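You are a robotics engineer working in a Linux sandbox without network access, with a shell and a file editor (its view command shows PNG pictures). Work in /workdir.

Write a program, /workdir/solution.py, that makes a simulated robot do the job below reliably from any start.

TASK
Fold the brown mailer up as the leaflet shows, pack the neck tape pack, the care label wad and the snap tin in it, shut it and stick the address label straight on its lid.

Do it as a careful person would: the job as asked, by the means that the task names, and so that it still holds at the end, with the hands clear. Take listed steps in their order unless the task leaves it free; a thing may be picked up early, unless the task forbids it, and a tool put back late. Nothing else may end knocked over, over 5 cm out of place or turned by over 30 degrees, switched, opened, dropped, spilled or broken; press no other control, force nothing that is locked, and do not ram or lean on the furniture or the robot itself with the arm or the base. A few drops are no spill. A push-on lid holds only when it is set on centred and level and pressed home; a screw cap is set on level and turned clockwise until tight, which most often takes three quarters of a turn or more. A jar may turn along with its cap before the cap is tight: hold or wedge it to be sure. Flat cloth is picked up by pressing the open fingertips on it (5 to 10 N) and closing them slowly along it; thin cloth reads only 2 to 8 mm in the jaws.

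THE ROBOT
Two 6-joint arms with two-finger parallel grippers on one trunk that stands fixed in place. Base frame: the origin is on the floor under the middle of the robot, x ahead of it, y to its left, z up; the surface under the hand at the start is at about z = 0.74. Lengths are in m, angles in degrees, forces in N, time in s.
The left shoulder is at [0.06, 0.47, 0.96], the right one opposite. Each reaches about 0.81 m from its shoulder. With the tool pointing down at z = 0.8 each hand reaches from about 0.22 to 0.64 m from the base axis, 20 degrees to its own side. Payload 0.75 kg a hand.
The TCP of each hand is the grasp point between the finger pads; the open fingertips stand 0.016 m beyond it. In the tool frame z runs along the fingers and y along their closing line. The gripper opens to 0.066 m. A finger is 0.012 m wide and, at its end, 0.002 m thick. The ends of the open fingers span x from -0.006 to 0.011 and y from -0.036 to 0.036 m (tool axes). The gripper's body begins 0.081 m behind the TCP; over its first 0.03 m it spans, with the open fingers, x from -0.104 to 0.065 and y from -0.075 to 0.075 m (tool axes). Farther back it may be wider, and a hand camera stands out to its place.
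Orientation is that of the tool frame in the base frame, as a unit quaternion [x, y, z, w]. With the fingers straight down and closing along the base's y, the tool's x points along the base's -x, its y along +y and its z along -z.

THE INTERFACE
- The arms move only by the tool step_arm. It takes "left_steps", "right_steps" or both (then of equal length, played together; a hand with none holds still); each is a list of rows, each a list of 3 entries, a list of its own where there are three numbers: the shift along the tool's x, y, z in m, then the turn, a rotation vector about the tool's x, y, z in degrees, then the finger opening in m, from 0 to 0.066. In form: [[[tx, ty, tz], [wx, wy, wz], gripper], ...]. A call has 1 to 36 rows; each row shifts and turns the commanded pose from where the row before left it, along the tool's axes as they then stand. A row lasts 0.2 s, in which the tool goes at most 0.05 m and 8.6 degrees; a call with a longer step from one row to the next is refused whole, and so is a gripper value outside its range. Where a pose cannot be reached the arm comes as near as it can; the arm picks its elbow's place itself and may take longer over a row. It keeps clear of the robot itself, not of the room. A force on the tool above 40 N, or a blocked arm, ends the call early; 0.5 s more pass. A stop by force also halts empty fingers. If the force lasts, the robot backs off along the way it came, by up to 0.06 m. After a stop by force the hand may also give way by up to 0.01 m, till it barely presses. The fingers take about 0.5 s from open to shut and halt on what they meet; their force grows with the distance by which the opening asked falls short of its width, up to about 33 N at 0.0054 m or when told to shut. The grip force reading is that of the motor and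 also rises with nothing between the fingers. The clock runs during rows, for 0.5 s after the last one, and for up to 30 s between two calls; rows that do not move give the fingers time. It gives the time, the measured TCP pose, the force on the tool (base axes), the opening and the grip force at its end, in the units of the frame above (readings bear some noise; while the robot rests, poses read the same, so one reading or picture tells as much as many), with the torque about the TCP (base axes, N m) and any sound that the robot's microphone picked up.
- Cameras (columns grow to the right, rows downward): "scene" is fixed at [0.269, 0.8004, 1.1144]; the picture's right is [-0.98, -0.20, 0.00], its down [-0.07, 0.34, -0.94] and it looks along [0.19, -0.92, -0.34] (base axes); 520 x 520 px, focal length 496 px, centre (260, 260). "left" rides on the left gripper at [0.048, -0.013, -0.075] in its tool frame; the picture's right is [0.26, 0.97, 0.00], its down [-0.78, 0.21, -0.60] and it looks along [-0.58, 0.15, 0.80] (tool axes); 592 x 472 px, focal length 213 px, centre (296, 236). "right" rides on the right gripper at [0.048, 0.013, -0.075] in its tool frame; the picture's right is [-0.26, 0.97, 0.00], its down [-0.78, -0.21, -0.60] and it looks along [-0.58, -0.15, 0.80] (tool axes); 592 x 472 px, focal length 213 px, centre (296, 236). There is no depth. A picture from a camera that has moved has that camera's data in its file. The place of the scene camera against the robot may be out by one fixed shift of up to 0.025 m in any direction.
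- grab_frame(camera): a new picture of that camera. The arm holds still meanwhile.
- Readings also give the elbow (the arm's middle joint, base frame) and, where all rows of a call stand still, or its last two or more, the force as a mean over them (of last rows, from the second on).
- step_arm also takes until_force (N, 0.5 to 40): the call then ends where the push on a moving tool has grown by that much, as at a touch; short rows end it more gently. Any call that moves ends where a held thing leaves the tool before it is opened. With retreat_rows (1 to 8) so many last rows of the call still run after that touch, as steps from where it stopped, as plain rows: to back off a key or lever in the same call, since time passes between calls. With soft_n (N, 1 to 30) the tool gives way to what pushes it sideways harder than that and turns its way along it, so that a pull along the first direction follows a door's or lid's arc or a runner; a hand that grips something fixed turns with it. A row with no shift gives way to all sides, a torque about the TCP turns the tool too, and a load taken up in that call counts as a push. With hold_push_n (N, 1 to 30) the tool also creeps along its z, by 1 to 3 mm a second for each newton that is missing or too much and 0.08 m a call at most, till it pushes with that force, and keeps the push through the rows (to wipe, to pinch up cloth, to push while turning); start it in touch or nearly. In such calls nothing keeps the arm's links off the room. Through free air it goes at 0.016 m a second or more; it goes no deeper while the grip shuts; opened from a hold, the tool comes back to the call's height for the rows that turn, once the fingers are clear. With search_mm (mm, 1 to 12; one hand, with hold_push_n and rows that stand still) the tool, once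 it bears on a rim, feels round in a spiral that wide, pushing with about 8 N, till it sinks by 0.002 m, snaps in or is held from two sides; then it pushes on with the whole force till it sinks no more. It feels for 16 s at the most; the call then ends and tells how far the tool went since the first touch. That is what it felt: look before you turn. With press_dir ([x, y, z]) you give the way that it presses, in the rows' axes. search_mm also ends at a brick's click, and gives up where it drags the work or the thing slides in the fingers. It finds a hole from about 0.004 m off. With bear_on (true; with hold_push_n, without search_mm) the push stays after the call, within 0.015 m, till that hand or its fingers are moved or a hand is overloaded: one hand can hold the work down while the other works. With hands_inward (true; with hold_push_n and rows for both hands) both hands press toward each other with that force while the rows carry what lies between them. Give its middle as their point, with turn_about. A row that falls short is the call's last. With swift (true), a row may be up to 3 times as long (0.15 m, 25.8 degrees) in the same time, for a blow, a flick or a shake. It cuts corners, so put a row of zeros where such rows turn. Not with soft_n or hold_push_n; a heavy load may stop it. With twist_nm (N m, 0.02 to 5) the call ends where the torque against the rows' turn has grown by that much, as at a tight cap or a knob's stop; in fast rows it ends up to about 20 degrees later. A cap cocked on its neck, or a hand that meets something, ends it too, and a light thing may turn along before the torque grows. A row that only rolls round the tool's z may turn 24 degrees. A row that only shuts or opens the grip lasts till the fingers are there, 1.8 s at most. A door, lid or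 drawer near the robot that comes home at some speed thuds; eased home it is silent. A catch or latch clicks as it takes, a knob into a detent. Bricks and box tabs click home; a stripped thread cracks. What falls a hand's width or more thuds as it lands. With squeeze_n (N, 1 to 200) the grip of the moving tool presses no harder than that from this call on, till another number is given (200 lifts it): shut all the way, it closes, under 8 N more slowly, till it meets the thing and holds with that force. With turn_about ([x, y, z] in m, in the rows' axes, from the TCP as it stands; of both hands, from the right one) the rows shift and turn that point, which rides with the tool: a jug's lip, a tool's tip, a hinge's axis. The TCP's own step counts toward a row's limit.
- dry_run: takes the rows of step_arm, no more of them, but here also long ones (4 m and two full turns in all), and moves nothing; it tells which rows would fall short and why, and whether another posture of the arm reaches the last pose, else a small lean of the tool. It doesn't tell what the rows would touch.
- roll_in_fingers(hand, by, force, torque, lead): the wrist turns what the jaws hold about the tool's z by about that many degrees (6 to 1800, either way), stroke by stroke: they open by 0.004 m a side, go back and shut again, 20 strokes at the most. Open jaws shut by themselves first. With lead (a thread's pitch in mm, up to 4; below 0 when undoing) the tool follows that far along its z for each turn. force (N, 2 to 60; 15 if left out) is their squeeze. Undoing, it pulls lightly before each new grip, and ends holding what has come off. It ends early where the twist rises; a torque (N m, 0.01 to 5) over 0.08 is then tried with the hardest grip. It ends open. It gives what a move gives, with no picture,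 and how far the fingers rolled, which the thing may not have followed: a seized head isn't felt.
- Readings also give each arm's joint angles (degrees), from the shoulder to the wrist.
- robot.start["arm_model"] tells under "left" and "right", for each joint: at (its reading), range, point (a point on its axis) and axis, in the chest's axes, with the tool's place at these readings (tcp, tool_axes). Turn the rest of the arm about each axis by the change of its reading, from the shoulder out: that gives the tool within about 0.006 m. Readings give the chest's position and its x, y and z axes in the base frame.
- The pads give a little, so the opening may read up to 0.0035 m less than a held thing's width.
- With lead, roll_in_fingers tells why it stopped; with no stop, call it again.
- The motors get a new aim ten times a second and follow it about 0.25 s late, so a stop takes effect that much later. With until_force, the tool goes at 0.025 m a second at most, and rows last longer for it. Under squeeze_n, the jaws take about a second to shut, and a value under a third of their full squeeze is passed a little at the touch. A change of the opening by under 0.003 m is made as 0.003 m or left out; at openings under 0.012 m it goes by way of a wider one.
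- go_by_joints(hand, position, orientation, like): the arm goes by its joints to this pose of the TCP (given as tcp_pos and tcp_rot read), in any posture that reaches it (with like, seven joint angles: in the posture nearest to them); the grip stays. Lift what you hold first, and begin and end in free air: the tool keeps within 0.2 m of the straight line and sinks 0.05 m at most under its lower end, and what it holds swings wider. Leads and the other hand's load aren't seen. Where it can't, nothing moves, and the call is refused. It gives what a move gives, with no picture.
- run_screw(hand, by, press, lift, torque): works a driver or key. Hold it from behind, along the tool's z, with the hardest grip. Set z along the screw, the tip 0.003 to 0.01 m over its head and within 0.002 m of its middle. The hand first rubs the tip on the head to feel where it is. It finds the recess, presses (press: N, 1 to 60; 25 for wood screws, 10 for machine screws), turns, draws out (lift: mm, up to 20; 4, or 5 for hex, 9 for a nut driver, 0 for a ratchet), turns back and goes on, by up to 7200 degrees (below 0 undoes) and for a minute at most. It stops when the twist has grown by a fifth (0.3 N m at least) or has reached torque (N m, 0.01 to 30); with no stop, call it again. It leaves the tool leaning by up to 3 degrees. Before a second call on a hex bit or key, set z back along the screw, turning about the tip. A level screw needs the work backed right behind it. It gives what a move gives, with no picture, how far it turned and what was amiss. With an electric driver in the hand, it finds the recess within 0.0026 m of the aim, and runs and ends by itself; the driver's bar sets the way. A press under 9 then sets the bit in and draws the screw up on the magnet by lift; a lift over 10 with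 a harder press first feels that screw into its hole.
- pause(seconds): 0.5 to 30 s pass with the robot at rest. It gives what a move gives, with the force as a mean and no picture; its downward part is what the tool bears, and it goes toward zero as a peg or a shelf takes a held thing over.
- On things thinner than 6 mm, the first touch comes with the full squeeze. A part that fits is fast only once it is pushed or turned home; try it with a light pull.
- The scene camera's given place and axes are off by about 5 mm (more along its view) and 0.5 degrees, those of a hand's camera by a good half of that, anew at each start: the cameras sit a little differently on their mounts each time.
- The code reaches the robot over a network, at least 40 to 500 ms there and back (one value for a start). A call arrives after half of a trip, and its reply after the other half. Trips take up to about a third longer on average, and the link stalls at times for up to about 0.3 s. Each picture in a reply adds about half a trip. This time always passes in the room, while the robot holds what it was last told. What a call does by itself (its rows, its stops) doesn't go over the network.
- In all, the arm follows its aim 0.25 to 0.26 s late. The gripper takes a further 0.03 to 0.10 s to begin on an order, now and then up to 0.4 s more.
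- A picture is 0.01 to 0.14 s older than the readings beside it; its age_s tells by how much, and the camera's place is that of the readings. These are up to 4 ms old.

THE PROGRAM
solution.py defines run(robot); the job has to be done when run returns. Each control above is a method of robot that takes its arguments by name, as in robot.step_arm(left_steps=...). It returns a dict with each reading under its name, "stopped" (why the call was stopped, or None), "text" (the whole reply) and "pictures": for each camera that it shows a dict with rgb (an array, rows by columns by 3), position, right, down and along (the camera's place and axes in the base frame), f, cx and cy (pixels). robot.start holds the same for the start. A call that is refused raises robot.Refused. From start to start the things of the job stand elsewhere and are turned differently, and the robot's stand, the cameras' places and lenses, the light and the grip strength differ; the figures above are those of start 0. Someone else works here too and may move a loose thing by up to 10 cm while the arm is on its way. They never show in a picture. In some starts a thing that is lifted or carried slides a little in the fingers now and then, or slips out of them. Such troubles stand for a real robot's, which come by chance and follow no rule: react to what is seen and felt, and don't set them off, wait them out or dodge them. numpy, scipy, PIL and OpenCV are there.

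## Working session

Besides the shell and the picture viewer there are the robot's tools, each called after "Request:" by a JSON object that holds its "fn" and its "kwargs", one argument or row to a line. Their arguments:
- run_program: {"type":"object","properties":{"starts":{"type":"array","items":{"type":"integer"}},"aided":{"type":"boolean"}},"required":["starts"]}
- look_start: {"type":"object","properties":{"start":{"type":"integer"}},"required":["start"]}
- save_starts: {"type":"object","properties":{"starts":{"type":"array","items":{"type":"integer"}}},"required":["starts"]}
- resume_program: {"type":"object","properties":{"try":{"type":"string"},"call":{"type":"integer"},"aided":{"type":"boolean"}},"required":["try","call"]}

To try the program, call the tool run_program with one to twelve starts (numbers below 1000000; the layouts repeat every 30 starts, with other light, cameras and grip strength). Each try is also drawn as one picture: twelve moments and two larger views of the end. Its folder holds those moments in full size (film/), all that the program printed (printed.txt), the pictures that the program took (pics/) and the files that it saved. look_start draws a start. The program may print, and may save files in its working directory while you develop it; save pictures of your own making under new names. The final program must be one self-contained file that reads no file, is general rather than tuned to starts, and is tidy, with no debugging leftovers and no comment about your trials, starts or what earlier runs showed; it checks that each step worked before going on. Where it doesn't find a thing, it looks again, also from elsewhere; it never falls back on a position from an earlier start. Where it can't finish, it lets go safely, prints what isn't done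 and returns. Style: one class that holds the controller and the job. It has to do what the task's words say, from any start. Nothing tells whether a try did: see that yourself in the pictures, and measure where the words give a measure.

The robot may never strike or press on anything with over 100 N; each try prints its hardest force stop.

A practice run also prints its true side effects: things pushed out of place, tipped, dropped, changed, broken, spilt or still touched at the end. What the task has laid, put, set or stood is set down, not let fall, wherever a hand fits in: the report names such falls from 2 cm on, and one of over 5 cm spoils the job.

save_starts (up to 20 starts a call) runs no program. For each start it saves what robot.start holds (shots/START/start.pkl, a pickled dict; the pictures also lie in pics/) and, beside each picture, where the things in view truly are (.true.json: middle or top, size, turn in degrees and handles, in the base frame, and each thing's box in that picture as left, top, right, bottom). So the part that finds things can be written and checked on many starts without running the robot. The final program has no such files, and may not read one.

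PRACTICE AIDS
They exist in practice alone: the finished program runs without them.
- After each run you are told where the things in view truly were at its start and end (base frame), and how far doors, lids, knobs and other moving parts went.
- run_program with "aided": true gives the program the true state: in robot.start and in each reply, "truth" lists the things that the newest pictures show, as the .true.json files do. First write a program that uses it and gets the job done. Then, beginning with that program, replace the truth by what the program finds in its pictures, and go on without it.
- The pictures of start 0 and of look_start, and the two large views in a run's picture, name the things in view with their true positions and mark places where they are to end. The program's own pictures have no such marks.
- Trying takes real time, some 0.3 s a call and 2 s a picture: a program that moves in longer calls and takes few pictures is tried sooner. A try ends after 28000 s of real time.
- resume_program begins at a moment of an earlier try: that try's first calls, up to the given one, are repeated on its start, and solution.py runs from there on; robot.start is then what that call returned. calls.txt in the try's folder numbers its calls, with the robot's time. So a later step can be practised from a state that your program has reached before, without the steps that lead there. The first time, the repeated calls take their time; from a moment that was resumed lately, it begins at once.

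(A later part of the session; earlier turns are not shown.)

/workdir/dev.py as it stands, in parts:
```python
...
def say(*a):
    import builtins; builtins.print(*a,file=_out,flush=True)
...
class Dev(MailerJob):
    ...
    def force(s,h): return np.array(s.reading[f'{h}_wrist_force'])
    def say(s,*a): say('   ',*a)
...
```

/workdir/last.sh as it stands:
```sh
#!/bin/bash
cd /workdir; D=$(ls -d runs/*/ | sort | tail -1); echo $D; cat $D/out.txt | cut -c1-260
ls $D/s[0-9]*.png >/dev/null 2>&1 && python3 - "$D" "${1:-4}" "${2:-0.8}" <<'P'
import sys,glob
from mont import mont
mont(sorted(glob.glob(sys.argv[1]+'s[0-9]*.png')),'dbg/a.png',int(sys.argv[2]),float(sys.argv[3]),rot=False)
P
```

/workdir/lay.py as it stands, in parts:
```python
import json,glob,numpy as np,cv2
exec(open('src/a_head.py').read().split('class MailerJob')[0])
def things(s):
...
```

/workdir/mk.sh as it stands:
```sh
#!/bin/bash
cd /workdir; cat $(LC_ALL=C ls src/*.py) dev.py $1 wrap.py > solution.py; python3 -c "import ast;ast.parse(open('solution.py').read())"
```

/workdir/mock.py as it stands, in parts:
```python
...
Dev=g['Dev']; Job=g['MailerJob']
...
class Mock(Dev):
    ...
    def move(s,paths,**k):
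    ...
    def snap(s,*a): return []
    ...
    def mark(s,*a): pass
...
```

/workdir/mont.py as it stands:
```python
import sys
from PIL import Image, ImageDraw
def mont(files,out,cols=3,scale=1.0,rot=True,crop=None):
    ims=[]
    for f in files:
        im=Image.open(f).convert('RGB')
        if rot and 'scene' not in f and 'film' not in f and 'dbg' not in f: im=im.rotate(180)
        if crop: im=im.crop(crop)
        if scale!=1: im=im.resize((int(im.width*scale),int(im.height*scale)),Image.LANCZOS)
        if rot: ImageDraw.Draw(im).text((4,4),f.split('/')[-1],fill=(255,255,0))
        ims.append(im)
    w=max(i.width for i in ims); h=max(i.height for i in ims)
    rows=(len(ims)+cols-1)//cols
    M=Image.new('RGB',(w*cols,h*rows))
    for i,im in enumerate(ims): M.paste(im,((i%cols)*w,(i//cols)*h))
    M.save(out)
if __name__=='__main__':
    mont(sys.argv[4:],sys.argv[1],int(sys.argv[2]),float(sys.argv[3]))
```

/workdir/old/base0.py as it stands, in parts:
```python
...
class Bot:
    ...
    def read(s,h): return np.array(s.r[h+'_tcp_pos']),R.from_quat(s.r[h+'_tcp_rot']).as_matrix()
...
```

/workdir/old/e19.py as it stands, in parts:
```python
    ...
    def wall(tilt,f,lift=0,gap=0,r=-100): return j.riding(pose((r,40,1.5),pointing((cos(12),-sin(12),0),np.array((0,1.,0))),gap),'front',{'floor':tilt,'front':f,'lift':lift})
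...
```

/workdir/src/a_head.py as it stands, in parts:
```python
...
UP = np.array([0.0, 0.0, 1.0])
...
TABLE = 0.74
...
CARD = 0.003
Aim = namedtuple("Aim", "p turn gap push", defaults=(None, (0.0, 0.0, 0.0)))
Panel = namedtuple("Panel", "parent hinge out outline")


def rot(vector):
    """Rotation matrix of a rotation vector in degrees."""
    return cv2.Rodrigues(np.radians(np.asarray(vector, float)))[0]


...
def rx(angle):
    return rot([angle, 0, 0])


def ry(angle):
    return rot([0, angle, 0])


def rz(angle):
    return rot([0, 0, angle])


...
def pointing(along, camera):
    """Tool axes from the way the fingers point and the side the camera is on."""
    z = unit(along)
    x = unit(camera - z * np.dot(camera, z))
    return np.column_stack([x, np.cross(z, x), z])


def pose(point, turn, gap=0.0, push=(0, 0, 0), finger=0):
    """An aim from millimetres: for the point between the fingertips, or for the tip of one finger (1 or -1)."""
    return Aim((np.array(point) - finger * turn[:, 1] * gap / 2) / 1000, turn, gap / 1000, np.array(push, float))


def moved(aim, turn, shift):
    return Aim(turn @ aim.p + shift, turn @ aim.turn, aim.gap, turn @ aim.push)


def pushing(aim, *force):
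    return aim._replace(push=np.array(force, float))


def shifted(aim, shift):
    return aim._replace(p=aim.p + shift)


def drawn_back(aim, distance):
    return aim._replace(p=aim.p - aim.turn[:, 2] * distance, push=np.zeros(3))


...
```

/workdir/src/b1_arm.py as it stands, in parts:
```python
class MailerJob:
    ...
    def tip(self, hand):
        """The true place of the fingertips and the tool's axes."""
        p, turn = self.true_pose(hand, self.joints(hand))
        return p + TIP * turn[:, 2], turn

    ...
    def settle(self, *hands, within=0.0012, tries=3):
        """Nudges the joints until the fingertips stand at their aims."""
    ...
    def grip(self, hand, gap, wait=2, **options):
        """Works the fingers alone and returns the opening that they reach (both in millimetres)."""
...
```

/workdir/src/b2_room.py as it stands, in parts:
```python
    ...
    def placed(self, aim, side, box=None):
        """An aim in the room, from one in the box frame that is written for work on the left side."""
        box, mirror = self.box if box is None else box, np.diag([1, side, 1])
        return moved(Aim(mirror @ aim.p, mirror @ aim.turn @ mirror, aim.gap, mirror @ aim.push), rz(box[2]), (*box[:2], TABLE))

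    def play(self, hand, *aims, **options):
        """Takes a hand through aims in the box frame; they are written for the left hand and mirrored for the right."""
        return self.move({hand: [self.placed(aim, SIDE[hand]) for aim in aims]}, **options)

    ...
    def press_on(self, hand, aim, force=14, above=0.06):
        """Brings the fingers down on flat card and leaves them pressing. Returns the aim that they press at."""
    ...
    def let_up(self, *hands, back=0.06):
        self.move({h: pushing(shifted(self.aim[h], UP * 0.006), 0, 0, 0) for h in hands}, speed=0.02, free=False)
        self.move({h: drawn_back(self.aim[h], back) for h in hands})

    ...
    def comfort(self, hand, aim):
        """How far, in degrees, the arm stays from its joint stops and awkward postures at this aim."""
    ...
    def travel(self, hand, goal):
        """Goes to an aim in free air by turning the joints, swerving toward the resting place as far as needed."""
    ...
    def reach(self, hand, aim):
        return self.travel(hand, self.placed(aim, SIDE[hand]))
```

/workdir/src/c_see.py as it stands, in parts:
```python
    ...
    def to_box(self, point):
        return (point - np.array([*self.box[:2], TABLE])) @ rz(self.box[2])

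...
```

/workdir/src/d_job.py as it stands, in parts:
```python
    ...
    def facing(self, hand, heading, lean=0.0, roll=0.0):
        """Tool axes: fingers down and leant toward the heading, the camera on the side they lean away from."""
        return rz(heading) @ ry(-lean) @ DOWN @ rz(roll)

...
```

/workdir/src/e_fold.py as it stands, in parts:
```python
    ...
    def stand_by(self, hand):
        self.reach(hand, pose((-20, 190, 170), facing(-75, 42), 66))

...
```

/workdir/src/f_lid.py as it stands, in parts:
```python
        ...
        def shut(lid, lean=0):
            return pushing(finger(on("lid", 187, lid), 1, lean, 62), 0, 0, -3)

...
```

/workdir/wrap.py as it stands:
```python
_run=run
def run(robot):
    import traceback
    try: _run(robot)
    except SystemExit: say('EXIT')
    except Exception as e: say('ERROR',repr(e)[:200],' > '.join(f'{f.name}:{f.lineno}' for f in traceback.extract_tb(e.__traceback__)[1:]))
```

Request:
{"fn": "resume_program", "kwargs": {
  "try": "069_start5",
  "call": 425,
  "aided": true
}}

```text
start 5: the program ran to its end; ended at 871 s after 22 calls; force stops 0; side effects: tp label is still touched; picture: runs/077_start5/film.png
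truly, at the start (base frame, m): brown mailer middle [0.35, 0.013, 0.741], turned -90.0 degrees; neck tape pack middle [0.432, 0.344, 0.756], turned 131.0 degrees; brown mailer inside top [0.354, 0.013, 0.743], turned -90.0 degrees; care label wad middle [0.531, 0.441, 0.757], turned 138.0 degrees; snap tin middle [0.48, 0.397, 0.757], turned 134.0 degrees; address label middle [0.355, -0.283, 0.816], turned -94.0 degrees; brown mailer front wall middle [0.263, 0.013, 0.741], turned to 0.0 degrees (shut 90.0, open 0.0); brown mailer right front ear middle [0.263, -0.102, 0.741], turned to -0.0 degrees (shut 90.0, open 0.0); trim board middle [0.481, 0.392, 0.744], turned 134.0 degrees; brown mailer right outer wall middle [0.35, -0.112, 0.741], turned to -0.0 degrees (shut 90.0, open 0.0); brown mailer left front ear middle [0.264, 0.128, 0.741], turned to -0.0 degrees (shut 90.0, open 0.0); brown mailer right wall top middle [0.35, -0.147, 0.741], turned to 0.0 degrees (shut 90.0, open 0.0); brown mailer back wall middle [0.439, 0.013, 0.741], turned to -0.0 degrees (shut 90.0, open 0.0); brown mailer left outer wall middle [0.351, 0.138, 0.741], turned to -0.0 degrees (shut 90.0, open 0.0); brown mailer right back ear middle [0.437, -0.102, 0.741], turned to 0.0 degrees (shut 90.0, open 0.0); brown mailer right inner wall middle [0.35, -0.181, 0.741], turned to 0.0 degrees (shut 90.0, open 0.0)
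truly, at the end (base frame, m): neck tape pack middle [0.432, 0.344, 0.756], turned 131.0 degrees; care label wad middle [0.531, 0.441, 0.757], turned 138.0 degrees; snap tin middle [0.48, 0.397, 0.757], turned 134.0 degrees; address label middle [0.34, -0.283, 0.829], turned -93.0 degrees; brown mailer right wall top middle [0.321, -0.069, 0.805], turned to 81.4 degrees (shut 90.0, open 0.0); brown mailer right lid wing middle [0.322, -0.06, 0.779], turned to 92.3 degrees (shut 90.0, open 0.0); brown mailer right outer wall middle [0.321, -0.073, 0.773], turned to 89.6 degrees (shut 90.0, open 0.0); brown mailer right inner wall middle [0.321, -0.066, 0.775], turned to 97.9 degrees (shut 90.0, open 0.0); label feeder middle [0.416, -0.287, 0.777], turned -94.0 degrees; brown mailer lid middle [0.321, 0.021, 0.802], turned to 91.2 degrees (shut 90.0, open 0.0); brown mailer back wall middle [0.377, 0.021, 0.773], turned to 91.1 degrees (shut 90.0, open 0.0); brown mailer front wall middle [0.264, 0.021, 0.773], turned to 89.3 degrees (shut 90.0, open 0.0); brown mailer left wall top middle [0.32, 0.111, 0.805], turned to 81.5 degrees (shut 90.0, open 0.0); pressing cloth middle [0.471, -0.458, 0.762], its own corners [[0.421, -0.541, 0.75], [0.525, -0.533, 0.748], [0.528, -0.384, 0.767], [0.392, -0.395, 0.796]], 35% lying open; brown mailer left inner wall middle [0.32, 0.107, 0.775], turned to 97.8 degrees (shut 90.0, open 0.0); cloth dish middle [0.47, -0.47, 0.752], turned -90.0 degrees
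truly, parts that move: brown mailer front wall turns from 90 (shut) to 0 (open) degrees: 0 at the start, 0 to 89.3 on the way, 89.3 at the end; brown mailer right front ear turns from 90 (shut) to 0 (open) degrees: -0 at the start, -0 to -0 on the way, -0 at the end; brown mailer right outer wall turns from 90 (shut) to 0 (open) degrees: -0 at the start, -0 to 89.6 on the way, 89.6 at the end; brown mailer left front ear turns from 90 (shut) to 0 (open) degrees: -0 at the start, -0 to -0 on the way, -0 at the end; brown mailer right wall top turns from 90 (shut) to 0 (open) degrees: 0 at the start, 0 to 81.4 on the way, 81.4 at the end; brown mailer back wall turns from 90 (shut) to 0 (open) degrees: -0 at the start, -0 to 91.1 on the way, 91.1 at the end; brown mailer left outer wall turns from 90 (shut) to 0 (open) degrees: -0 at the start, -0 to 89.6 on the way, 89.6 at the end; brown mailer right back ear turns from 90 (shut) to 0 (open) degrees: 0 at the start, 0 to 0 on the way, 0 at the end
```

```bash
cd /workdir && ./last.sh 5 0.7 | grep -v '^\['
```

```text
runs/077_start5/
     in [0.355, -0.283, 0.816] -94.0 0 [0.815, 0.816] feeder [0.416, -0.287, 0.777] -94.0 0 0.0204 [ 1.4  0.4 -1.3] [ 0.7  0.5 -0.4]
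MARK in call 435 t 861.0
0.1
     shut [0.355, -0.283, 0.817] -94.0 0 [0.815, 0.818] feeder [0.416, -0.287, 0.777] -94.0 0 0.0001 [ 1.8 -1.   3.6] [0.6 0.6 1.7]
MARK shut call 438 t 863.1
     pull4 [0.353, -0.284, 0.817] -94.0 3 [0.815, 0.819] feeder [0.416, -0.287, 0.777] -94.0 0 0.0 [13.5  7.  -2.2] [4.2 0.5 2.2]
     pull8 [0.347, -0.283, 0.818] -94.0 3 [0.815, 0.821] feeder [0.416, -0.287, 0.777] -94.0 0 0.0 [ 5.5 -0.2  2.3] [0.7 0.6 3.5]
     pull14 [0.341, -0.283, 0.818] -94.0 2 [0.815, 0.82] feeder [0.416, -0.287, 0.777] -94.0 0 0.0 [4.5 0.6 1.8] [0.1 1.1 3.2]
     up [0.34, -0.283, 0.829] -93.0 15 [0.818, 0.84] feeder [0.416, -0.287, 0.777] -94.0 0 0.0 [ 1.2 -0.1 -9.2] [0.9 1.3 2.2]
MARK label call 447 t 870.2
```

View /workdir/dbg/a.png

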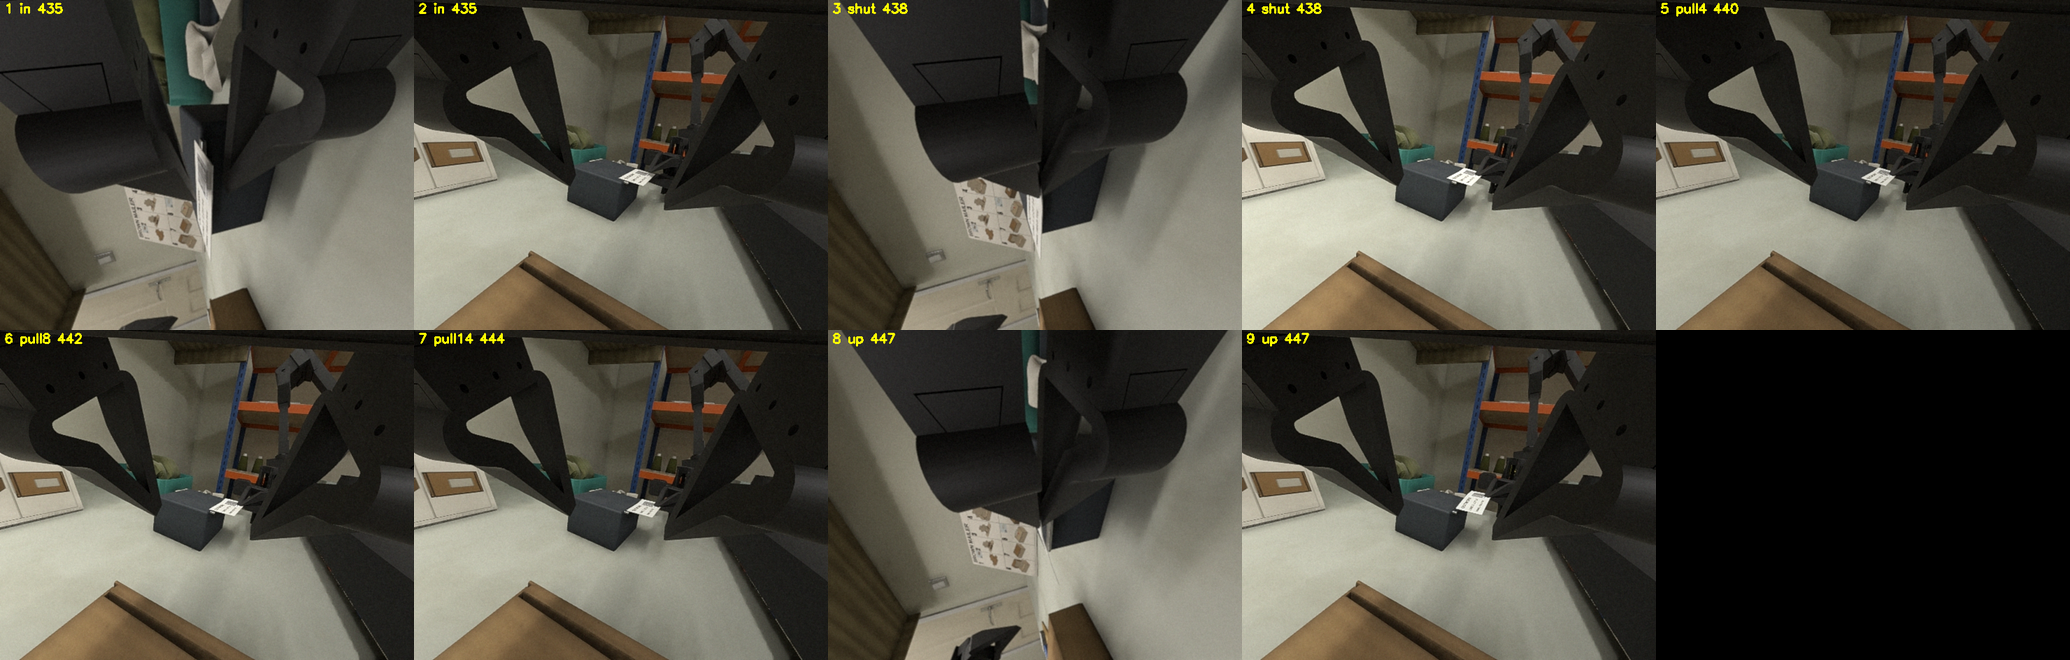

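```bash
cd /workdir && cat > e42.py <<'P'
def run(robot):
    j=Dev(robot,'/workdir/runs/069_start5/shut.pkl'); L,R='left','right'
    j.angles.update(lid=90,tuck=90)
    def lab(b,w,gap,a=-12,tilt=28,head=88,cam=1,fr=(0.357,-0.282,-4),lower=True):
        turn=rz(head)@ry(tilt)@pointing((1,0,0),np.array([0,cam*1.0,0]))
        return moved(pose((a,b,w),turn,gap,finger=-np.sign(turn[2,1])),rz(fr[2]),(*fr[:2],TABLE))
    def T(tag,*c):
        j.snap(tag,*c); t=j.spy.truth['address label']; f=j.spy.truth['label feeder']; say('    ',tag,t['centre'],t['yaw'],t['tilt'],t['foot_top_z'],'feeder',f['centre'],f['yaw'],f['tilt'],j.reading['right_finger_gap'],j.force(R),1000*(j.tip(R)[0]-j.aim[R].p))
    j.travel(L,Aim(np.array([0.33,-0.13,0.85]),facing(-80,45),0.066))
    a=lab(-30,63,28)
    j.travel(R,drawn_back(a,0.06)); j.move({R:[drawn_back(a,0.025)]},speed=0.05); j.settle(R); j.move({R:a},speed=0.03); T('in',R,L); j.mark('in')
    j.move({R:[lab(-28,72,16),lab(-27,78,8)]},speed=0.02); T('lifted',L)
    say(j.grip(R,0)); T('shut',R,L); j.mark('shut')
    for b,w in ((-26,88),(-22,100),(-16,115),(-10,135)):
        j.move({R:lab(b,w,0)},speed=0.03,free=False,wait=1); T(f'peel{w}',L)
    j.travel(L,Aim(np.array([0.26,0.10,0.86]),facing(-50,45),0.066))
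    j.move({R:j.placed(pose((-8,-27,120),rz(90)@ry(20)@pointing((1,0,0),np.array([0,1.0,0]))),1)},speed=0.1); T('over',R,L,'scene'); j.mark('label')
P
python3 mock.py e42.py && ./mk.sh e42.py
```

```text
  line 11 right obst=3
  line 12 right obst=4
  line 15 right obst=10
  line 16 left ease(j7)=7
mock ok
```

```bash
cd /workdir && sed -i 's/turn=rz(head)@ry(tilt)@pointing/turn=rz(90)@ry(tilt)@rz(head-90)@pointing/; s/a=-12,tilt=28,head=88/a=-11,tilt=28,head=76/' e42.py && python3 mock.py e42.py && ./mk.sh e42.py
```

```text
  line 11 right obst=5
  line 12 right obst=6
  line 15 right obst=12
  line 16 left ease(j7)=7
mock ok
```

Request:
{"fn": "resume_program", "kwargs": {
  "try": "069_start5",
  "call": 425,
  "aided": true
}}

```text
start 5: the program ran to its end; ended at 883 s after 27 calls; force stops 0; side effects: tp label is still touched; picture: runs/078_start5/film.png
truly, at the start (base frame, m): brown mailer middle [0.35, 0.013, 0.741], turned -90.0 degrees; neck tape pack middle [0.432, 0.344, 0.756], turned 131.0 degrees; brown mailer inside top [0.354, 0.013, 0.743], turned -90.0 degrees; care label wad middle [0.531, 0.441, 0.757], turned 138.0 degrees; snap tin middle [0.48, 0.397, 0.757], turned 134.0 degrees; address label middle [0.355, -0.283, 0.816], turned -94.0 degrees; brown mailer front wall middle [0.263, 0.013, 0.741], turned to 0.0 degrees (shut 90.0, open 0.0); brown mailer right front ear middle [0.263, -0.102, 0.741], turned to -0.0 degrees (shut 90.0, open 0.0); trim board middle [0.481, 0.392, 0.744], turned 134.0 degrees; brown mailer right outer wall middle [0.35, -0.112, 0.741], turned to -0.0 degrees (shut 90.0, open 0.0); brown mailer left front ear middle [0.264, 0.128, 0.741], turned to -0.0 degrees (shut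 90.0, open 0.0); brown mailer right wall top middle [0.35, -0.147, 0.741], turned to 0.0 degrees (shut 90.0, open 0.0); brown mailer back wall middle [0.439, 0.013, 0.741], turned to -0.0 degrees (shut 90.0, open 0.0); brown mailer left outer wall middle [0.351, 0.138, 0.741], turned to -0.0 degrees (shut 90.0, open 0.0); brown mailer right back ear middle [0.437, -0.102, 0.741], turned to 0.0 degrees (shut 90.0, open 0.0); brown mailer right inner wall middle [0.35, -0.181, 0.741], turned to 0.0 degrees (shut 90.0, open 0.0)
truly, at the end (base frame, m): brown mailer middle [0.321, 0.021, 0.741], turned -90.0 degrees; neck tape pack middle [0.432, 0.344, 0.756], turned 131.0 degrees; care label wad middle [0.531, 0.441, 0.757], turned 138.0 degrees; snap tin middle [0.48, 0.397, 0.757], turned 134.0 degrees; address label middle [0.32, 0.017, 0.845], turned -75.0 degrees; brown mailer right wall top middle [0.321, -0.069, 0.805], turned to 81.4 degrees (shut 90.0, open 0.0); brown mailer lid middle [0.321, 0.021, 0.802], turned to 91.2 degrees (shut 90.0, open 0.0); brown mailer right lid wing middle [0.322, -0.06, 0.779], turned to 92.3 degrees (shut 90.0, open 0.0); brown mailer right inner wall middle [0.321, -0.066, 0.775], turned to 97.9 degrees (shut 90.0, open 0.0); brown mailer left wall top middle [0.32, 0.111, 0.805], turned to 81.5 degrees (shut 90.0, open 0.0); brown mailer right outer wall middle [0.321, -0.073, 0.773], turned to 89.6 degrees (shut 90.0, open 0.0); brown mailer left front ear middle [0.289, 0.111, 0.772], turned to 89.5 degrees (shut 90.0, open 0.0); brown mailer tuck flap middle [0.267, 0.021, 0.772], turned to 88.4 degrees (shut 90.0, open 0.0); brown mailer front wall middle [0.264, 0.021, 0.773], turned to 89.3 degrees (shut 90.0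, open 0.0); brown mailer left lid wing middle [0.321, 0.101, 0.779], turned to 95.2 degrees (shut 90.0, open 0.0); brown mailer left inner wall middle [0.32, 0.107, 0.775], turned to 97.8 degrees (shut 90.0, open 0.0)
truly, parts that move: brown mailer front wall turns from 90 (shut) to 0 (open) degrees: 0 at the start, 0 to 89.3 on the way, 89.3 at the end; brown mailer right front ear turns from 90 (shut) to 0 (open) degrees: -0 at the start, -0 to -0 on the way, -0 at the end; brown mailer right outer wall turns from 90 (shut) to 0 (open) degrees: -0 at the start, -0 to 89.6 on the way, 89.6 at the end; brown mailer left front ear turns from 90 (shut) to 0 (open) degrees: -0 at the start, -0 to 89.5 on the way, 89.5 at the end; brown mailer right wall top turns from 90 (shut) to 0 (open) degrees: 0 at the start, 0 to 81.4 on the way, 81.4 at the end; brown mailer back wall turns from 90 (shut) to 0 (open) degrees: -0 at the start, -0 to 91.1 on the way, 91.1 at the end; brown mailer left outer wall turns from 90 (shut) to 0 (open) degrees: -0 at the start, -0 to 89.6 on the way, 89.6 at the end; brown mailer right back ear turns from 90 (shut) to 0 (open) degrees: 0 at the start, 0 to 0 on the way, 0 at the end
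```

```bash
cd /workdir && ./last.sh 4 0.8 | grep -v '^\['
```

```text
runs/078_start5/
     in [0.355, -0.283, 0.816] -94.0 0 [0.815, 0.816] feeder [0.416, -0.287, 0.777] -94.0 0 0.0281 [-4.7 -1.   5.2] [0.1 1.2 2.1]
MARK in call 434 t 859.7
     lifted [0.355, -0.283, 0.82] -94.0 0 [0.815, 0.824] feeder [0.416, -0.287, 0.777] -94.0 0 0.0083 [ 4.6  0.6 -7.2] [-0.7 -0.8  1. ]
0.0
     shut [0.355, -0.284, 0.825] -94.0 21 [0.815, 0.836] feeder [0.416, -0.287, 0.777] -94.0 0 0.0 [ 3.7  1.1 -0.1] [-1.3 -0.6  1.6]
MARK shut call 439 t 863.3
     peel88 [0.356, -0.283, 0.826] -94.0 12 [0.815, 0.837] feeder [0.416, -0.287, 0.777] -94.0 0 0.0 [ 5.5  0.5 -8.3] [-0.6 -0.7  2.3]
     peel100 [0.356, -0.278, 0.832] -94.0 21 [0.815, 0.848] feeder [0.416, -0.287, 0.777] -94.0 0 0.0 [ 5.4 -0.8 -6.9] [-1.   1.   1.8]
     peel115 [0.356, -0.275, 0.838] -94.0 32 [0.815, 0.862] feeder [0.416, -0.287, 0.777] -94.0 0 0.0 [ 5.3 -1.  -6.8] [-0.2  1.5  0.1]
     peel135 [0.356, -0.272, 0.857] -94.0 36 [0.831, 0.882] feeder [0.416, -0.287, 0.777] -94.0 0 0.0 [-0.2 -1.3 -6.5] [-0.9  0.4 -0. ]
     over [0.32, 0.017, 0.845] -75.0 28 [0.824, 0.866] feeder [0.416, -0.287, 0.777] -94.0 0 0.0 [-3.9 -6.5  3.1] [ 1.4 -4.   1.4]
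MARK label call 452 t 882.0
```

View /workdir/dbg/a.png

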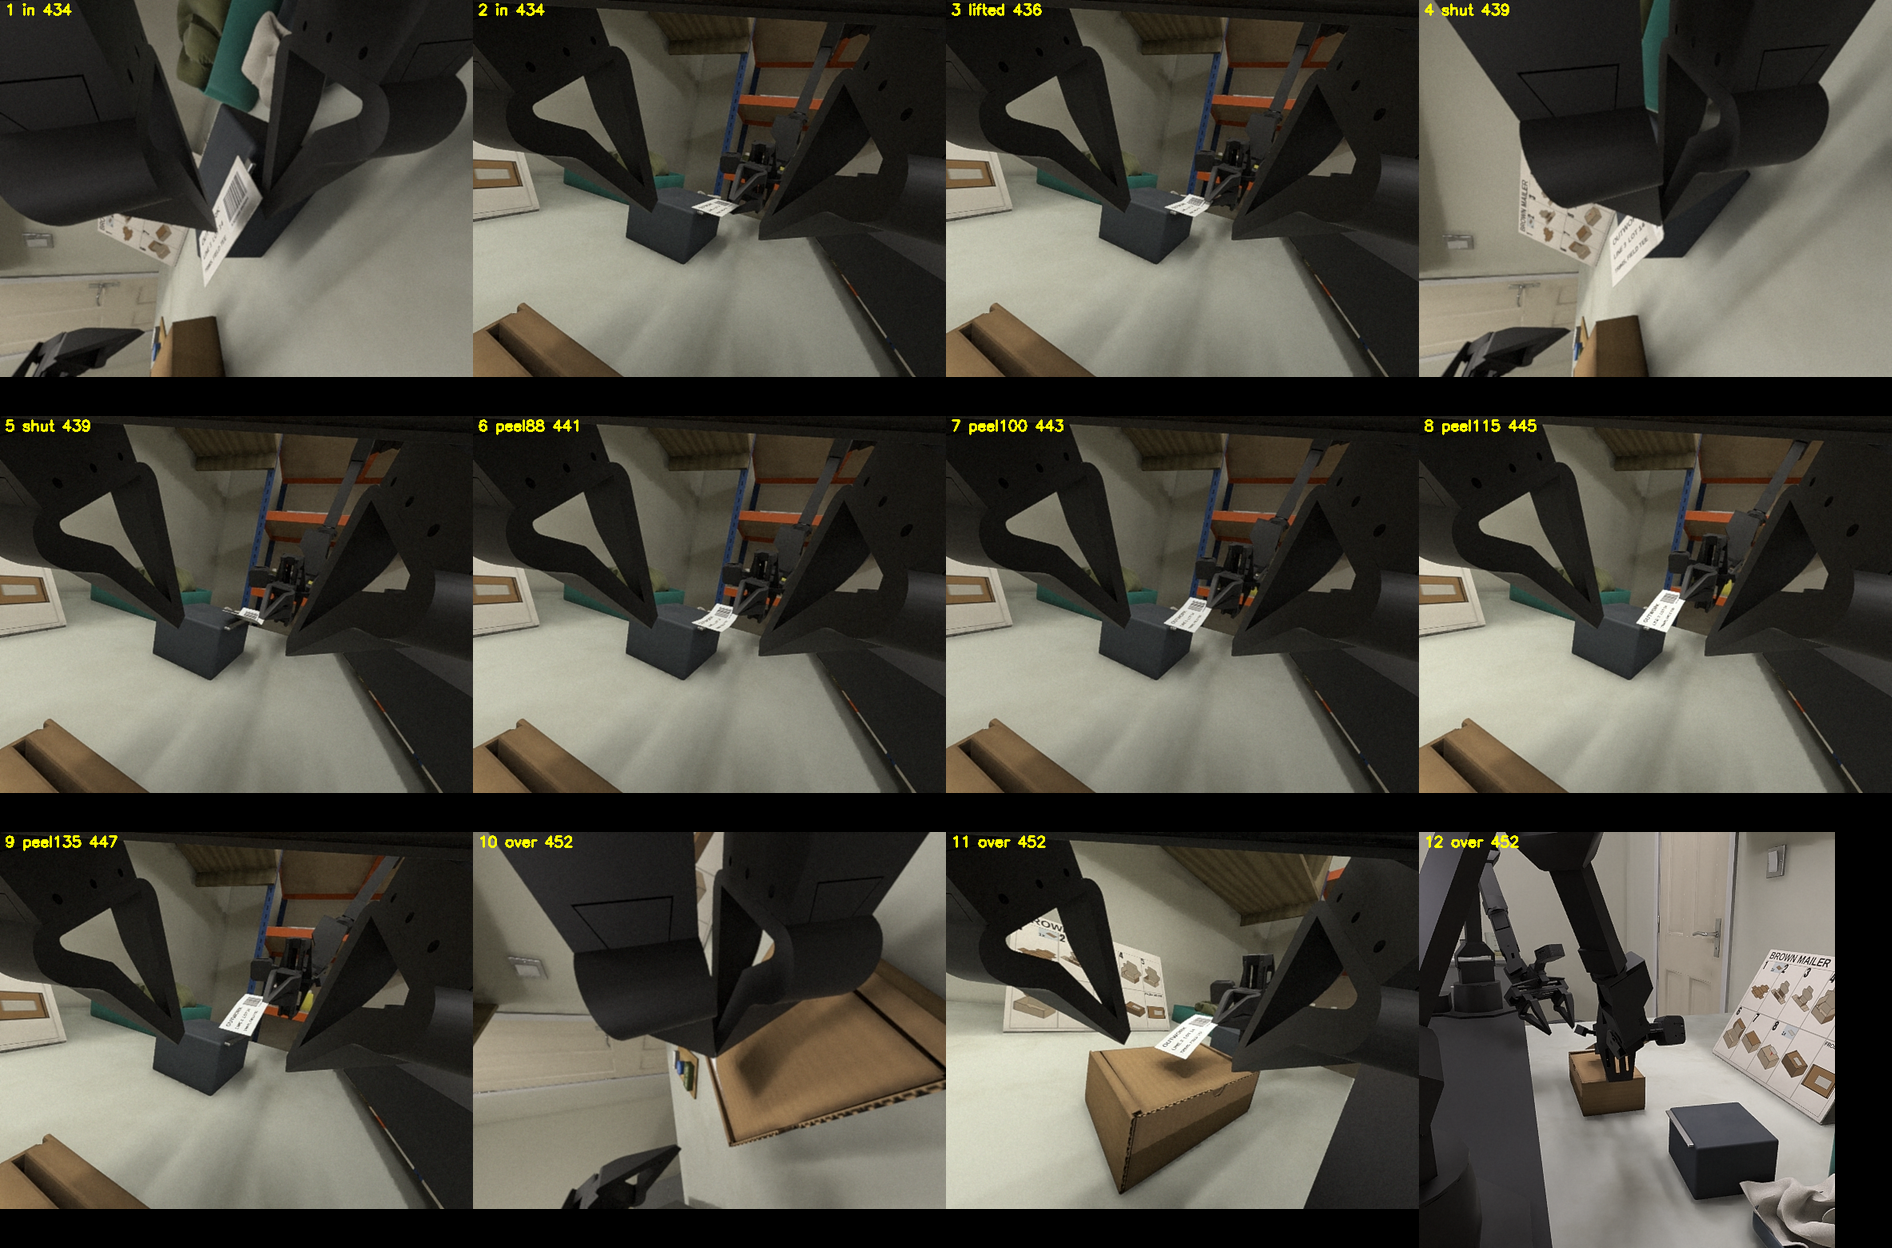

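```bash
cd /workdir && cat > e43.py <<'P'
def run(robot):
    j=Dev(robot,'/workdir/runs/078_start5/label.pkl'); L,R='left','right'
    def lab(b,w,gap=0,a=-11,tilt=28,head=76):
        turn=rz(90)@ry(tilt)@rz(head-90)@pointing((1,0,0),np.array([0,1.0,0]))
        return j.placed(pose((a,b,w),turn,gap,finger=-np.sign(turn[2,1])),1)
    def T(tag,*c):
        j.snap(tag,*c); t=j.spy.truth['address label']; f=j.spy.truth['brown mailer']; say('    ',tag,t['centre'],t['yaw'],t['tilt'],t['foot_top_z'],'box',f['centre'],f['yaw'],j.reading['right_finger_gap'],j.force(R),1000*(j.tip(R)[0]-j.aim[R].p))
    say(j.box)
    j.move({R:lab(-16,116)},speed=0.05); j.settle(R); T('over',L)
    for b,w in ((-16,105),(-21,95),(-25,84),(-27,74)):
        j.move({R:lab(b,w)},speed=0.02,free=False); T(f'down{w}',L)
    j.mark('down')
    j.press_on(L,pose((0,26,0),facing(-90,30,-90),0)._replace(p=np.array([0,0.026,0])),8) if 0 else None
    a=pose((0,26,66),facing(-90,30,0),20)
    j.reach(L,drawn_back(a,0.04)); j.play(L,shifted(a,UP*0.005),speed=0.05); j.play(L,pushing(a,0,0,-8),speed=0.02,free=False,wait=1); T('pinned',L,R)
    j.move({R:lab(-27,72,10)},speed=0.02,free=False,wait=3); T('open',L,R)
    j.move({R:lab(-60,72,10)},speed=0.02,free=False); T('out',L,R)
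    j.move({R:lab(-80,110,10)},speed=0.08); j.let_up(L); T('free',L,R,'scene'); j.mark('laid')
P
python3 mock.py e43.py && ./mk.sh e43.py
```

```text
mock ok
```

Request:
{"fn": "resume_program", "kwargs": {
  "try": "078_start5",
  "call": 452,
  "aided": true
}}

```text
start 5: the program ran to its end; ended at 916 s after 30 calls; force stops 0; side effects: none; picture: runs/079_start5/film.png
truly, at the start (base frame, m): brown mailer middle [0.35, 0.013, 0.741], turned -90.0 degrees; neck tape pack middle [0.432, 0.344, 0.756], turned 131.0 degrees; brown mailer inside top [0.354, 0.013, 0.743], turned -90.0 degrees; care label wad middle [0.531, 0.441, 0.757], turned 138.0 degrees; snap tin middle [0.48, 0.397, 0.757], turned 134.0 degrees; address label middle [0.355, -0.283, 0.816], turned -94.0 degrees; brown mailer front wall middle [0.263, 0.013, 0.741], turned to 0.0 degrees (shut 90.0, open 0.0); brown mailer right front ear middle [0.263, -0.102, 0.741], turned to -0.0 degrees (shut 90.0, open 0.0); trim board middle [0.481, 0.392, 0.744], turned 134.0 degrees; brown mailer right outer wall middle [0.35, -0.112, 0.741], turned to -0.0 degrees (shut 90.0, open 0.0); brown mailer left front ear middle [0.264, 0.128, 0.741], turned to -0.0 degrees (shut 90.0, open 0.0); brown mailer right wall top middle [0.35, -0.147, 0.741], turned to 0.0 degrees (shut 90.0, open 0.0); brown mailer back wall middle [0.439, 0.013, 0.741], turned to -0.0 degrees (shut 90.0, open 0.0); brown mailer left outer wall middle [0.351, 0.138, 0.741], turned to -0.0 degrees (shut 90.0, open 0.0); brown mailer right back ear middle [0.437, -0.102, 0.741], turned to 0.0 degrees (shut 90.0, open 0.0); brown mailer right inner wall middle [0.35, -0.181, 0.741], turned to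 0.0 degrees (shut 90.0, open 0.0)
truly, at the end (base frame, m): brown mailer middle [0.32, 0.019, 0.741], turned -90.0 degrees; neck tape pack middle [0.432, 0.344, 0.756], turned 131.0 degrees; care label wad middle [0.531, 0.441, 0.757], turned 138.0 degrees; snap tin middle [0.48, 0.397, 0.757], turned 134.0 degrees; address label middle [0.323, 0.02, 0.804], turned -90.0 degrees; brown mailer right wall top middle [0.32, -0.071, 0.805], turned to 81.4 degrees (shut 90.0, open 0.0); brown mailer left wall top middle [0.32, 0.11, 0.805], turned to 81.5 degrees (shut 90.0, open 0.0); brown mailer right lid wing middle [0.322, -0.062, 0.779], turned to 92.3 degrees (shut 90.0, open 0.0); brown mailer right inner wall middle [0.32, -0.067, 0.775], turned to 97.8 degrees (shut 90.0, open 0.0); brown mailer right outer wall middle [0.32, -0.074, 0.773], turned to 89.6 degrees (shut 90.0, open 0.0); brown mailer right front ear middle [0.289, -0.071, 0.772], turned to 89.5 degrees (shut 90.0, open 0.0); brown mailer left lid wing middle [0.322, 0.099, 0.779], turned to 95.2 degrees (shut 90.0, open 0.0); brown mailer lid middle [0.321, 0.019, 0.802], turned to 91.5 degrees (shut 90.0, open 0.0); brown mailer left inner wall middle [0.32, 0.106, 0.775], turned to 97.8 degrees (shut 90.0, open 0.0); brown mailer left outer wall middle [0.32, 0.113, 0.773], turned to 89.6 degrees (shut 90.0, open 0.0); brown mailer tuck flap middle [0.267, 0.019, 0.772], turned to 88.1 degrees (shut 90.0, open 0.0)
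truly, parts that move: brown mailer front wall turns from 90 (shut) to 0 (open) degrees: 0 at the start, 0 to 89.4 on the way, 89.4 at the end; brown mailer right front ear turns from 90 (shut) to 0 (open) degrees: -0 at the start, -0 to 89.5 on the way, 89.5 at the end; brown mailer right outer wall turns from 90 (shut) to 0 (open) degrees: -0 at the start, -0 to 89.6 on the way, 89.6 at the end; brown mailer left front ear turns from 90 (shut) to 0 (open) degrees: -0 at the start, -0 to 89.5 on the way, 89.5 at the end; brown mailer right wall top turns from 90 (shut) to 0 (open) degrees: 0 at the start, 0 to 81.4 on the way, 81.4 at the end; brown mailer back wall turns from 90 (shut) to 0 (open) degrees: -0 at the start, -0 to 91.1 on the way, 90.9 at the end; brown mailer left outer wall turns from 90 (shut) to 0 (open) degrees: -0 at the start, -0 to 89.6 on the way, 89.6 at the end; brown mailer right back ear turns from 90 (shut) to 0 (open) degrees: 0 at the start, 0 to 0 on the way, 0 at the end
```

```bash
cd /workdir && ./last.sh 5 0.66 | grep -v '^\['
```

```text
runs/079_start5/
     over [0.322, 0.028, 0.84] -90.0 35 [0.815, 0.864] box [0.321, 0.021, 0.741] -90.0 0.0 [-2.3 -4.4  2. ] [-0.3  0.6  2.2]
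     down105 [0.321, 0.03, 0.831] -89.0 35 [0.806, 0.855] box [0.321, 0.021, 0.741] -90.0 0.0 [-3.  -4.9  3.6] [-0.7  1.4  4.2]
     down95 [0.323, 0.027, 0.825] -90.0 27 [0.805, 0.845] box [0.321, 0.021, 0.741] -90.0 0.0 [1.5 2.8 2.8] [0.9 2.  4.4]
     down84 [0.324, 0.025, 0.819] -90.0 17 [0.805, 0.833] box [0.321, 0.021, 0.741] -90.0 0.0 [2.2 1.3 3.9] [1.4 1.4 3.2]
     down74 [0.323, 0.023, 0.814] -90.0 5 [0.805, 0.823] box [0.321, 0.02, 0.741] -90.0 0.0 [0.2 1.7 2.5] [0.5 0.7 2.6]
MARK down call 465 t 894.4
     pinned [0.323, 0.022, 0.813] -90.0 7 [0.803, 0.823] box [0.321, 0.019, 0.741] -90.0 0.0 [-0.2 -1.1  3. ] [ 1.3 -0.6  1.4]
     open [0.323, 0.023, 0.814] -90.0 5 [0.803, 0.826] box [0.321, 0.019, 0.741] -90.0 0.01 [-1.4 -1.8 -6.1] [2.4 0.8 1. ]
     out [0.323, 0.02, 0.806] -90.0 5 [0.803, 0.809] box [0.321, 0.019, 0.741] -90.0 0.01 [ 3.8  5.2 -6.9] [2.1 2.7 3.5]
     free [0.323, 0.02, 0.804] -90.0 2 [0.803, 0.805] box [0.32, 0.019, 0.741] -90.0 0.01 [ 4.   4.6 -6.4] [1.5 1.6 2.4]
MARK laid call 482 t 914.7
```

View /workdir/dbg/a.png

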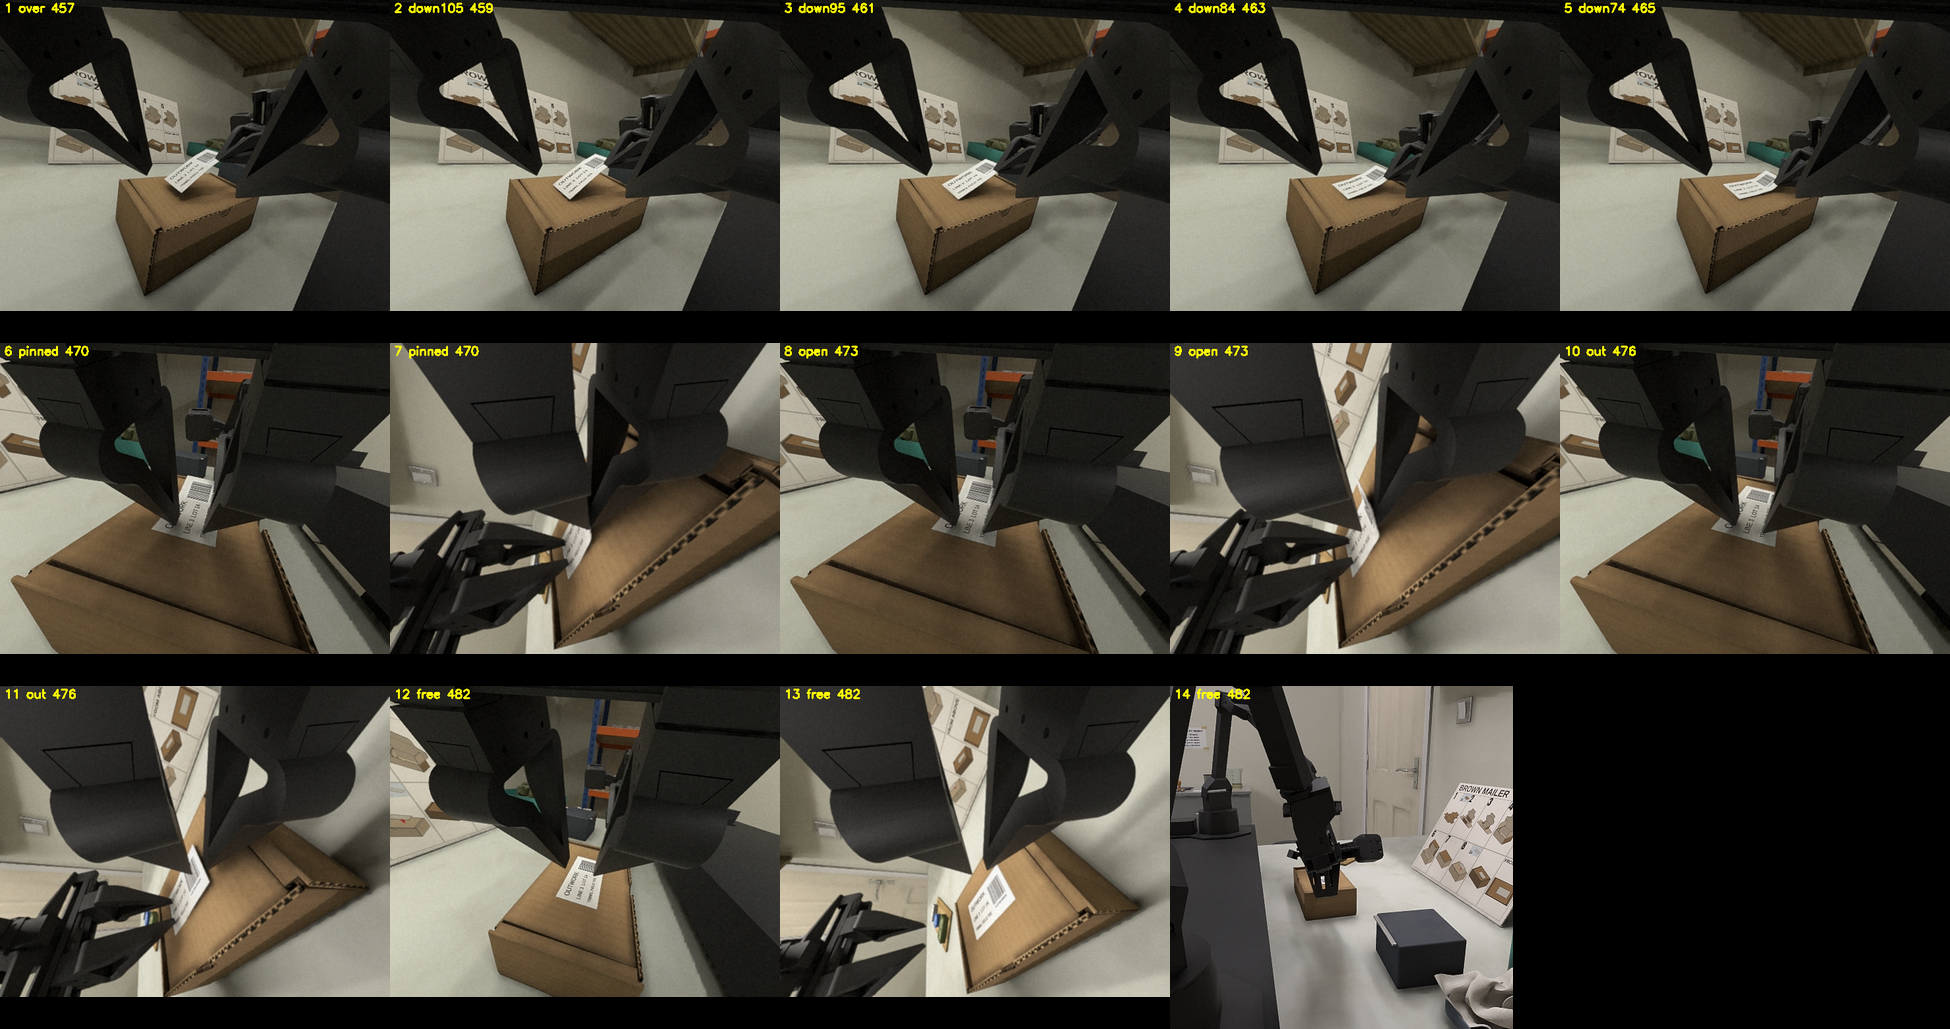

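```bash
cd /workdir && python3 - <<'P'
s=open('src/a_head.py').read()
s=s.replace('''Panel = namedtuple("Panel", "parent hinge out outline")
''','''Panel = namedtuple("Panel", "parent hinge out outline")
Item = namedtuple("Item", "size berth tilt")

# Each item's length, width and height, its place across the box (mm), and its tilt as it is set down there.
ITEMS = {"neck tape pack": Item((70, 36, 17), -49, -18), "care label wad": Item((58, 28, 18), 53, 18),
         "snap tin": Item((43, 43, 18), 4, 0)}
''')
open('src/a_head.py','w').write(s)
P
cat > src/g_pack.py <<'P'

    # ---------------------------------------------------------------- packing

    @staticmethod
    def item_grip(lean, gap):
        """The fingers astride an item, in the item's frame: the origin under its middle, x along it."""
        return pose((2, 0, 6.5), facing(0, lean), gap)

    def pick(self, name, place, yaw):
        """Takes an item across its width. Returns whether it is in the fingers."""
        width = ITEMS[name].size[1]
        headings = yaw + (np.arange(0, 360, 30) if name == "snap tin" else np.array([0, 180]))
        aims = [moved(self.item_grip(20, min(66, width + 20)), rz(heading), place) for heading in headings]
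        aim = max(aims, key=lambda aim: self.comfort("left", aim))
        self.travel("left", drawn_back(aim, 0.06))
        self.move({"left": drawn_back(aim, 0.022)}, speed=0.06)
        self.settle("left")
        self.move({"left": aim}, speed=0.04)
        gap = self.grip("left", 0, wait=6, squeeze_n=12)
        self.say("held", name, gap)  #D
        self.move({"left": shifted(self.aim["left"], UP * 0.03)}, speed=0.05, carrying=True)
        return abs(1000 * self.reading["left_finger_gap"] - width) < 6

    def stow(self, name):
        """Sets the item down in the box; near a side wall it is tilted so that the fingers clear that wall."""
        (_, width, _), berth, tilt = ITEMS[name]
        edge = np.array([0, -np.sign(tilt) * width / 2000, 0])
        down = moved(self.item_grip(20, 0), rx(tilt), edge - rx(tilt) @ edge + (0.005, berth / 1000, CARD))
        over = drawn_back(down, 0.085)
        self.play("left", pose((-20, 150, 100), facing(-10, 20)), over, speed=0.1, carrying=True)
        self.snap("over", "left", "right")  #D
        self.play("left", drawn_back(down, 0.012), speed=0.05, carrying=True)
        self.settle("left")
        self.play("left", pushing(down, 0, 0, -2), speed=0.02, free=False, wait=1)
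        self.snap("down", "left", "right")  #D
        self.grip("left", width + 8, squeeze_n=200)
        self.play("left", drawn_back(down, 0.02)._replace(gap=None), speed=0.03)
        self.play("left", over._replace(gap=None), speed=0.08)
P
cat > e44.py <<'P'
def run(robot):
    j=Dev(robot,'/workdir/runs/067_start5/wings.pkl'); L,R='left','right'
    say(j.box,j.angles)
    j.obstacles=cKDTree(j.obstacles.data[j.obstacles.data[:,1]<0.25])
    def T():
        for n in ITEMS:
            t=j.spy.truth[n]; say('    ',n,1000*j.to_box(np.array(t['centre'])),t['yaw'],t['tilt'])
    for n,c,yaw in (("neck tape pack",(0.434,0.344),131),("care label wad",(0.533,0.441),138),("snap tin",(0.482,0.397),0)):
        say(j.pick(n,np.array([*c,0.748]),yaw)); j.snap('picked',L)
        j.move({L:shifted(j.aim[L],UP*0.06)})
        j.stow(n); j.snap('stowed',L,R); T()
    j.stand_by(L); j.mark('packed')
P
python3 mock.py e44.py && ./mk.sh e44.py
```

```text
  line 11>stow `self.play("left", pushing(down, 0, 0, -2), speed=0.02, free=` left front=4
  line 11>stow `self.play("left", drawn_back(down, 0.02)._replace(gap=None),` left front=9
  line 11>stow `self.play("left", drawn_back(down, 0.012), speed=0.05, carry` left front=14
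  line 11>stow `self.play("left", pushing(down, 0, 0, -2), speed=0.02, free=` left front=3
  line 11>stow `self.play("left", drawn_back(down, 0.02)._replace(gap=None),` left front=8
  line 11>stow `self.play("left", pushing(down, 0, 0, -2), speed=0.02, free=` left front=12
mock ok
```

```bash
cd /workdir && sed -i 's/self.item_grip(20, /self.item_grip(15, /; s/(0.005, berth/(0.007, berth/' src/g_pack.py && python3 mock.py e44.py && ./mk.sh e44.py
```

```text
  line 11>stow `self.play("left", drawn_back(down, 0.012), speed=0.05, carry` left tuck=10
  line 11>stow `self.play("left", pushing(down, 0, 0, -2), speed=0.02, free=` left lid=12
  line 11>stow `self.play("left", drawn_back(down, 0.02)._replace(gap=None),` left tuck=10
  line 11>stow `self.play("left", over._replace(gap=None), speed=0.08)` left tuck=10
  line 11>stow `self.play("left", drawn_back(down, 0.012), speed=0.05, carry` left tuck=10
  line 11>stow `self.play("left", pushing(down, 0, 0, -2), speed=0.02, free=` left front=10
  line 11>stow `self.play("left", drawn_back(down, 0.02)._replace(gap=None),` left tuck=10
  line 11>stow `self.play("left", over._replace(gap=None), speed=0.08)` left tuck=10
  line 11>stow `self.play("left", drawn_back(down, 0.012), speed=0.05, carry` left tuck=11
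  line 11>stow `self.play("left", pushing(down, 0, 0, -2), speed=0.02, free=` left front=14
  line 11>stow `self.play("left", drawn_back(down, 0.02)._replace(gap=None),` left tuck=11
  line 11>stow `self.play("left", over._replace(gap=None), speed=0.08)` left tuck=11
mock ok
```

```bash
cd /workdir && sed -i 's/self.item_grip(15, /self.item_grip(17, /; s/(0.007, berth/(0.005, berth/' src/g_pack.py && python3 mock.py e44.py | cut -c1-20,80- && ./mk.sh e44.py
```

```text
  line 11>stow `selfeft front=9
  line 11>stow `selfeft front=12
  line 11>stow `selfeft front=8
  line 11>stow `selfeft front=11
  line 11>stow `selfeft front=13
mock ok
```

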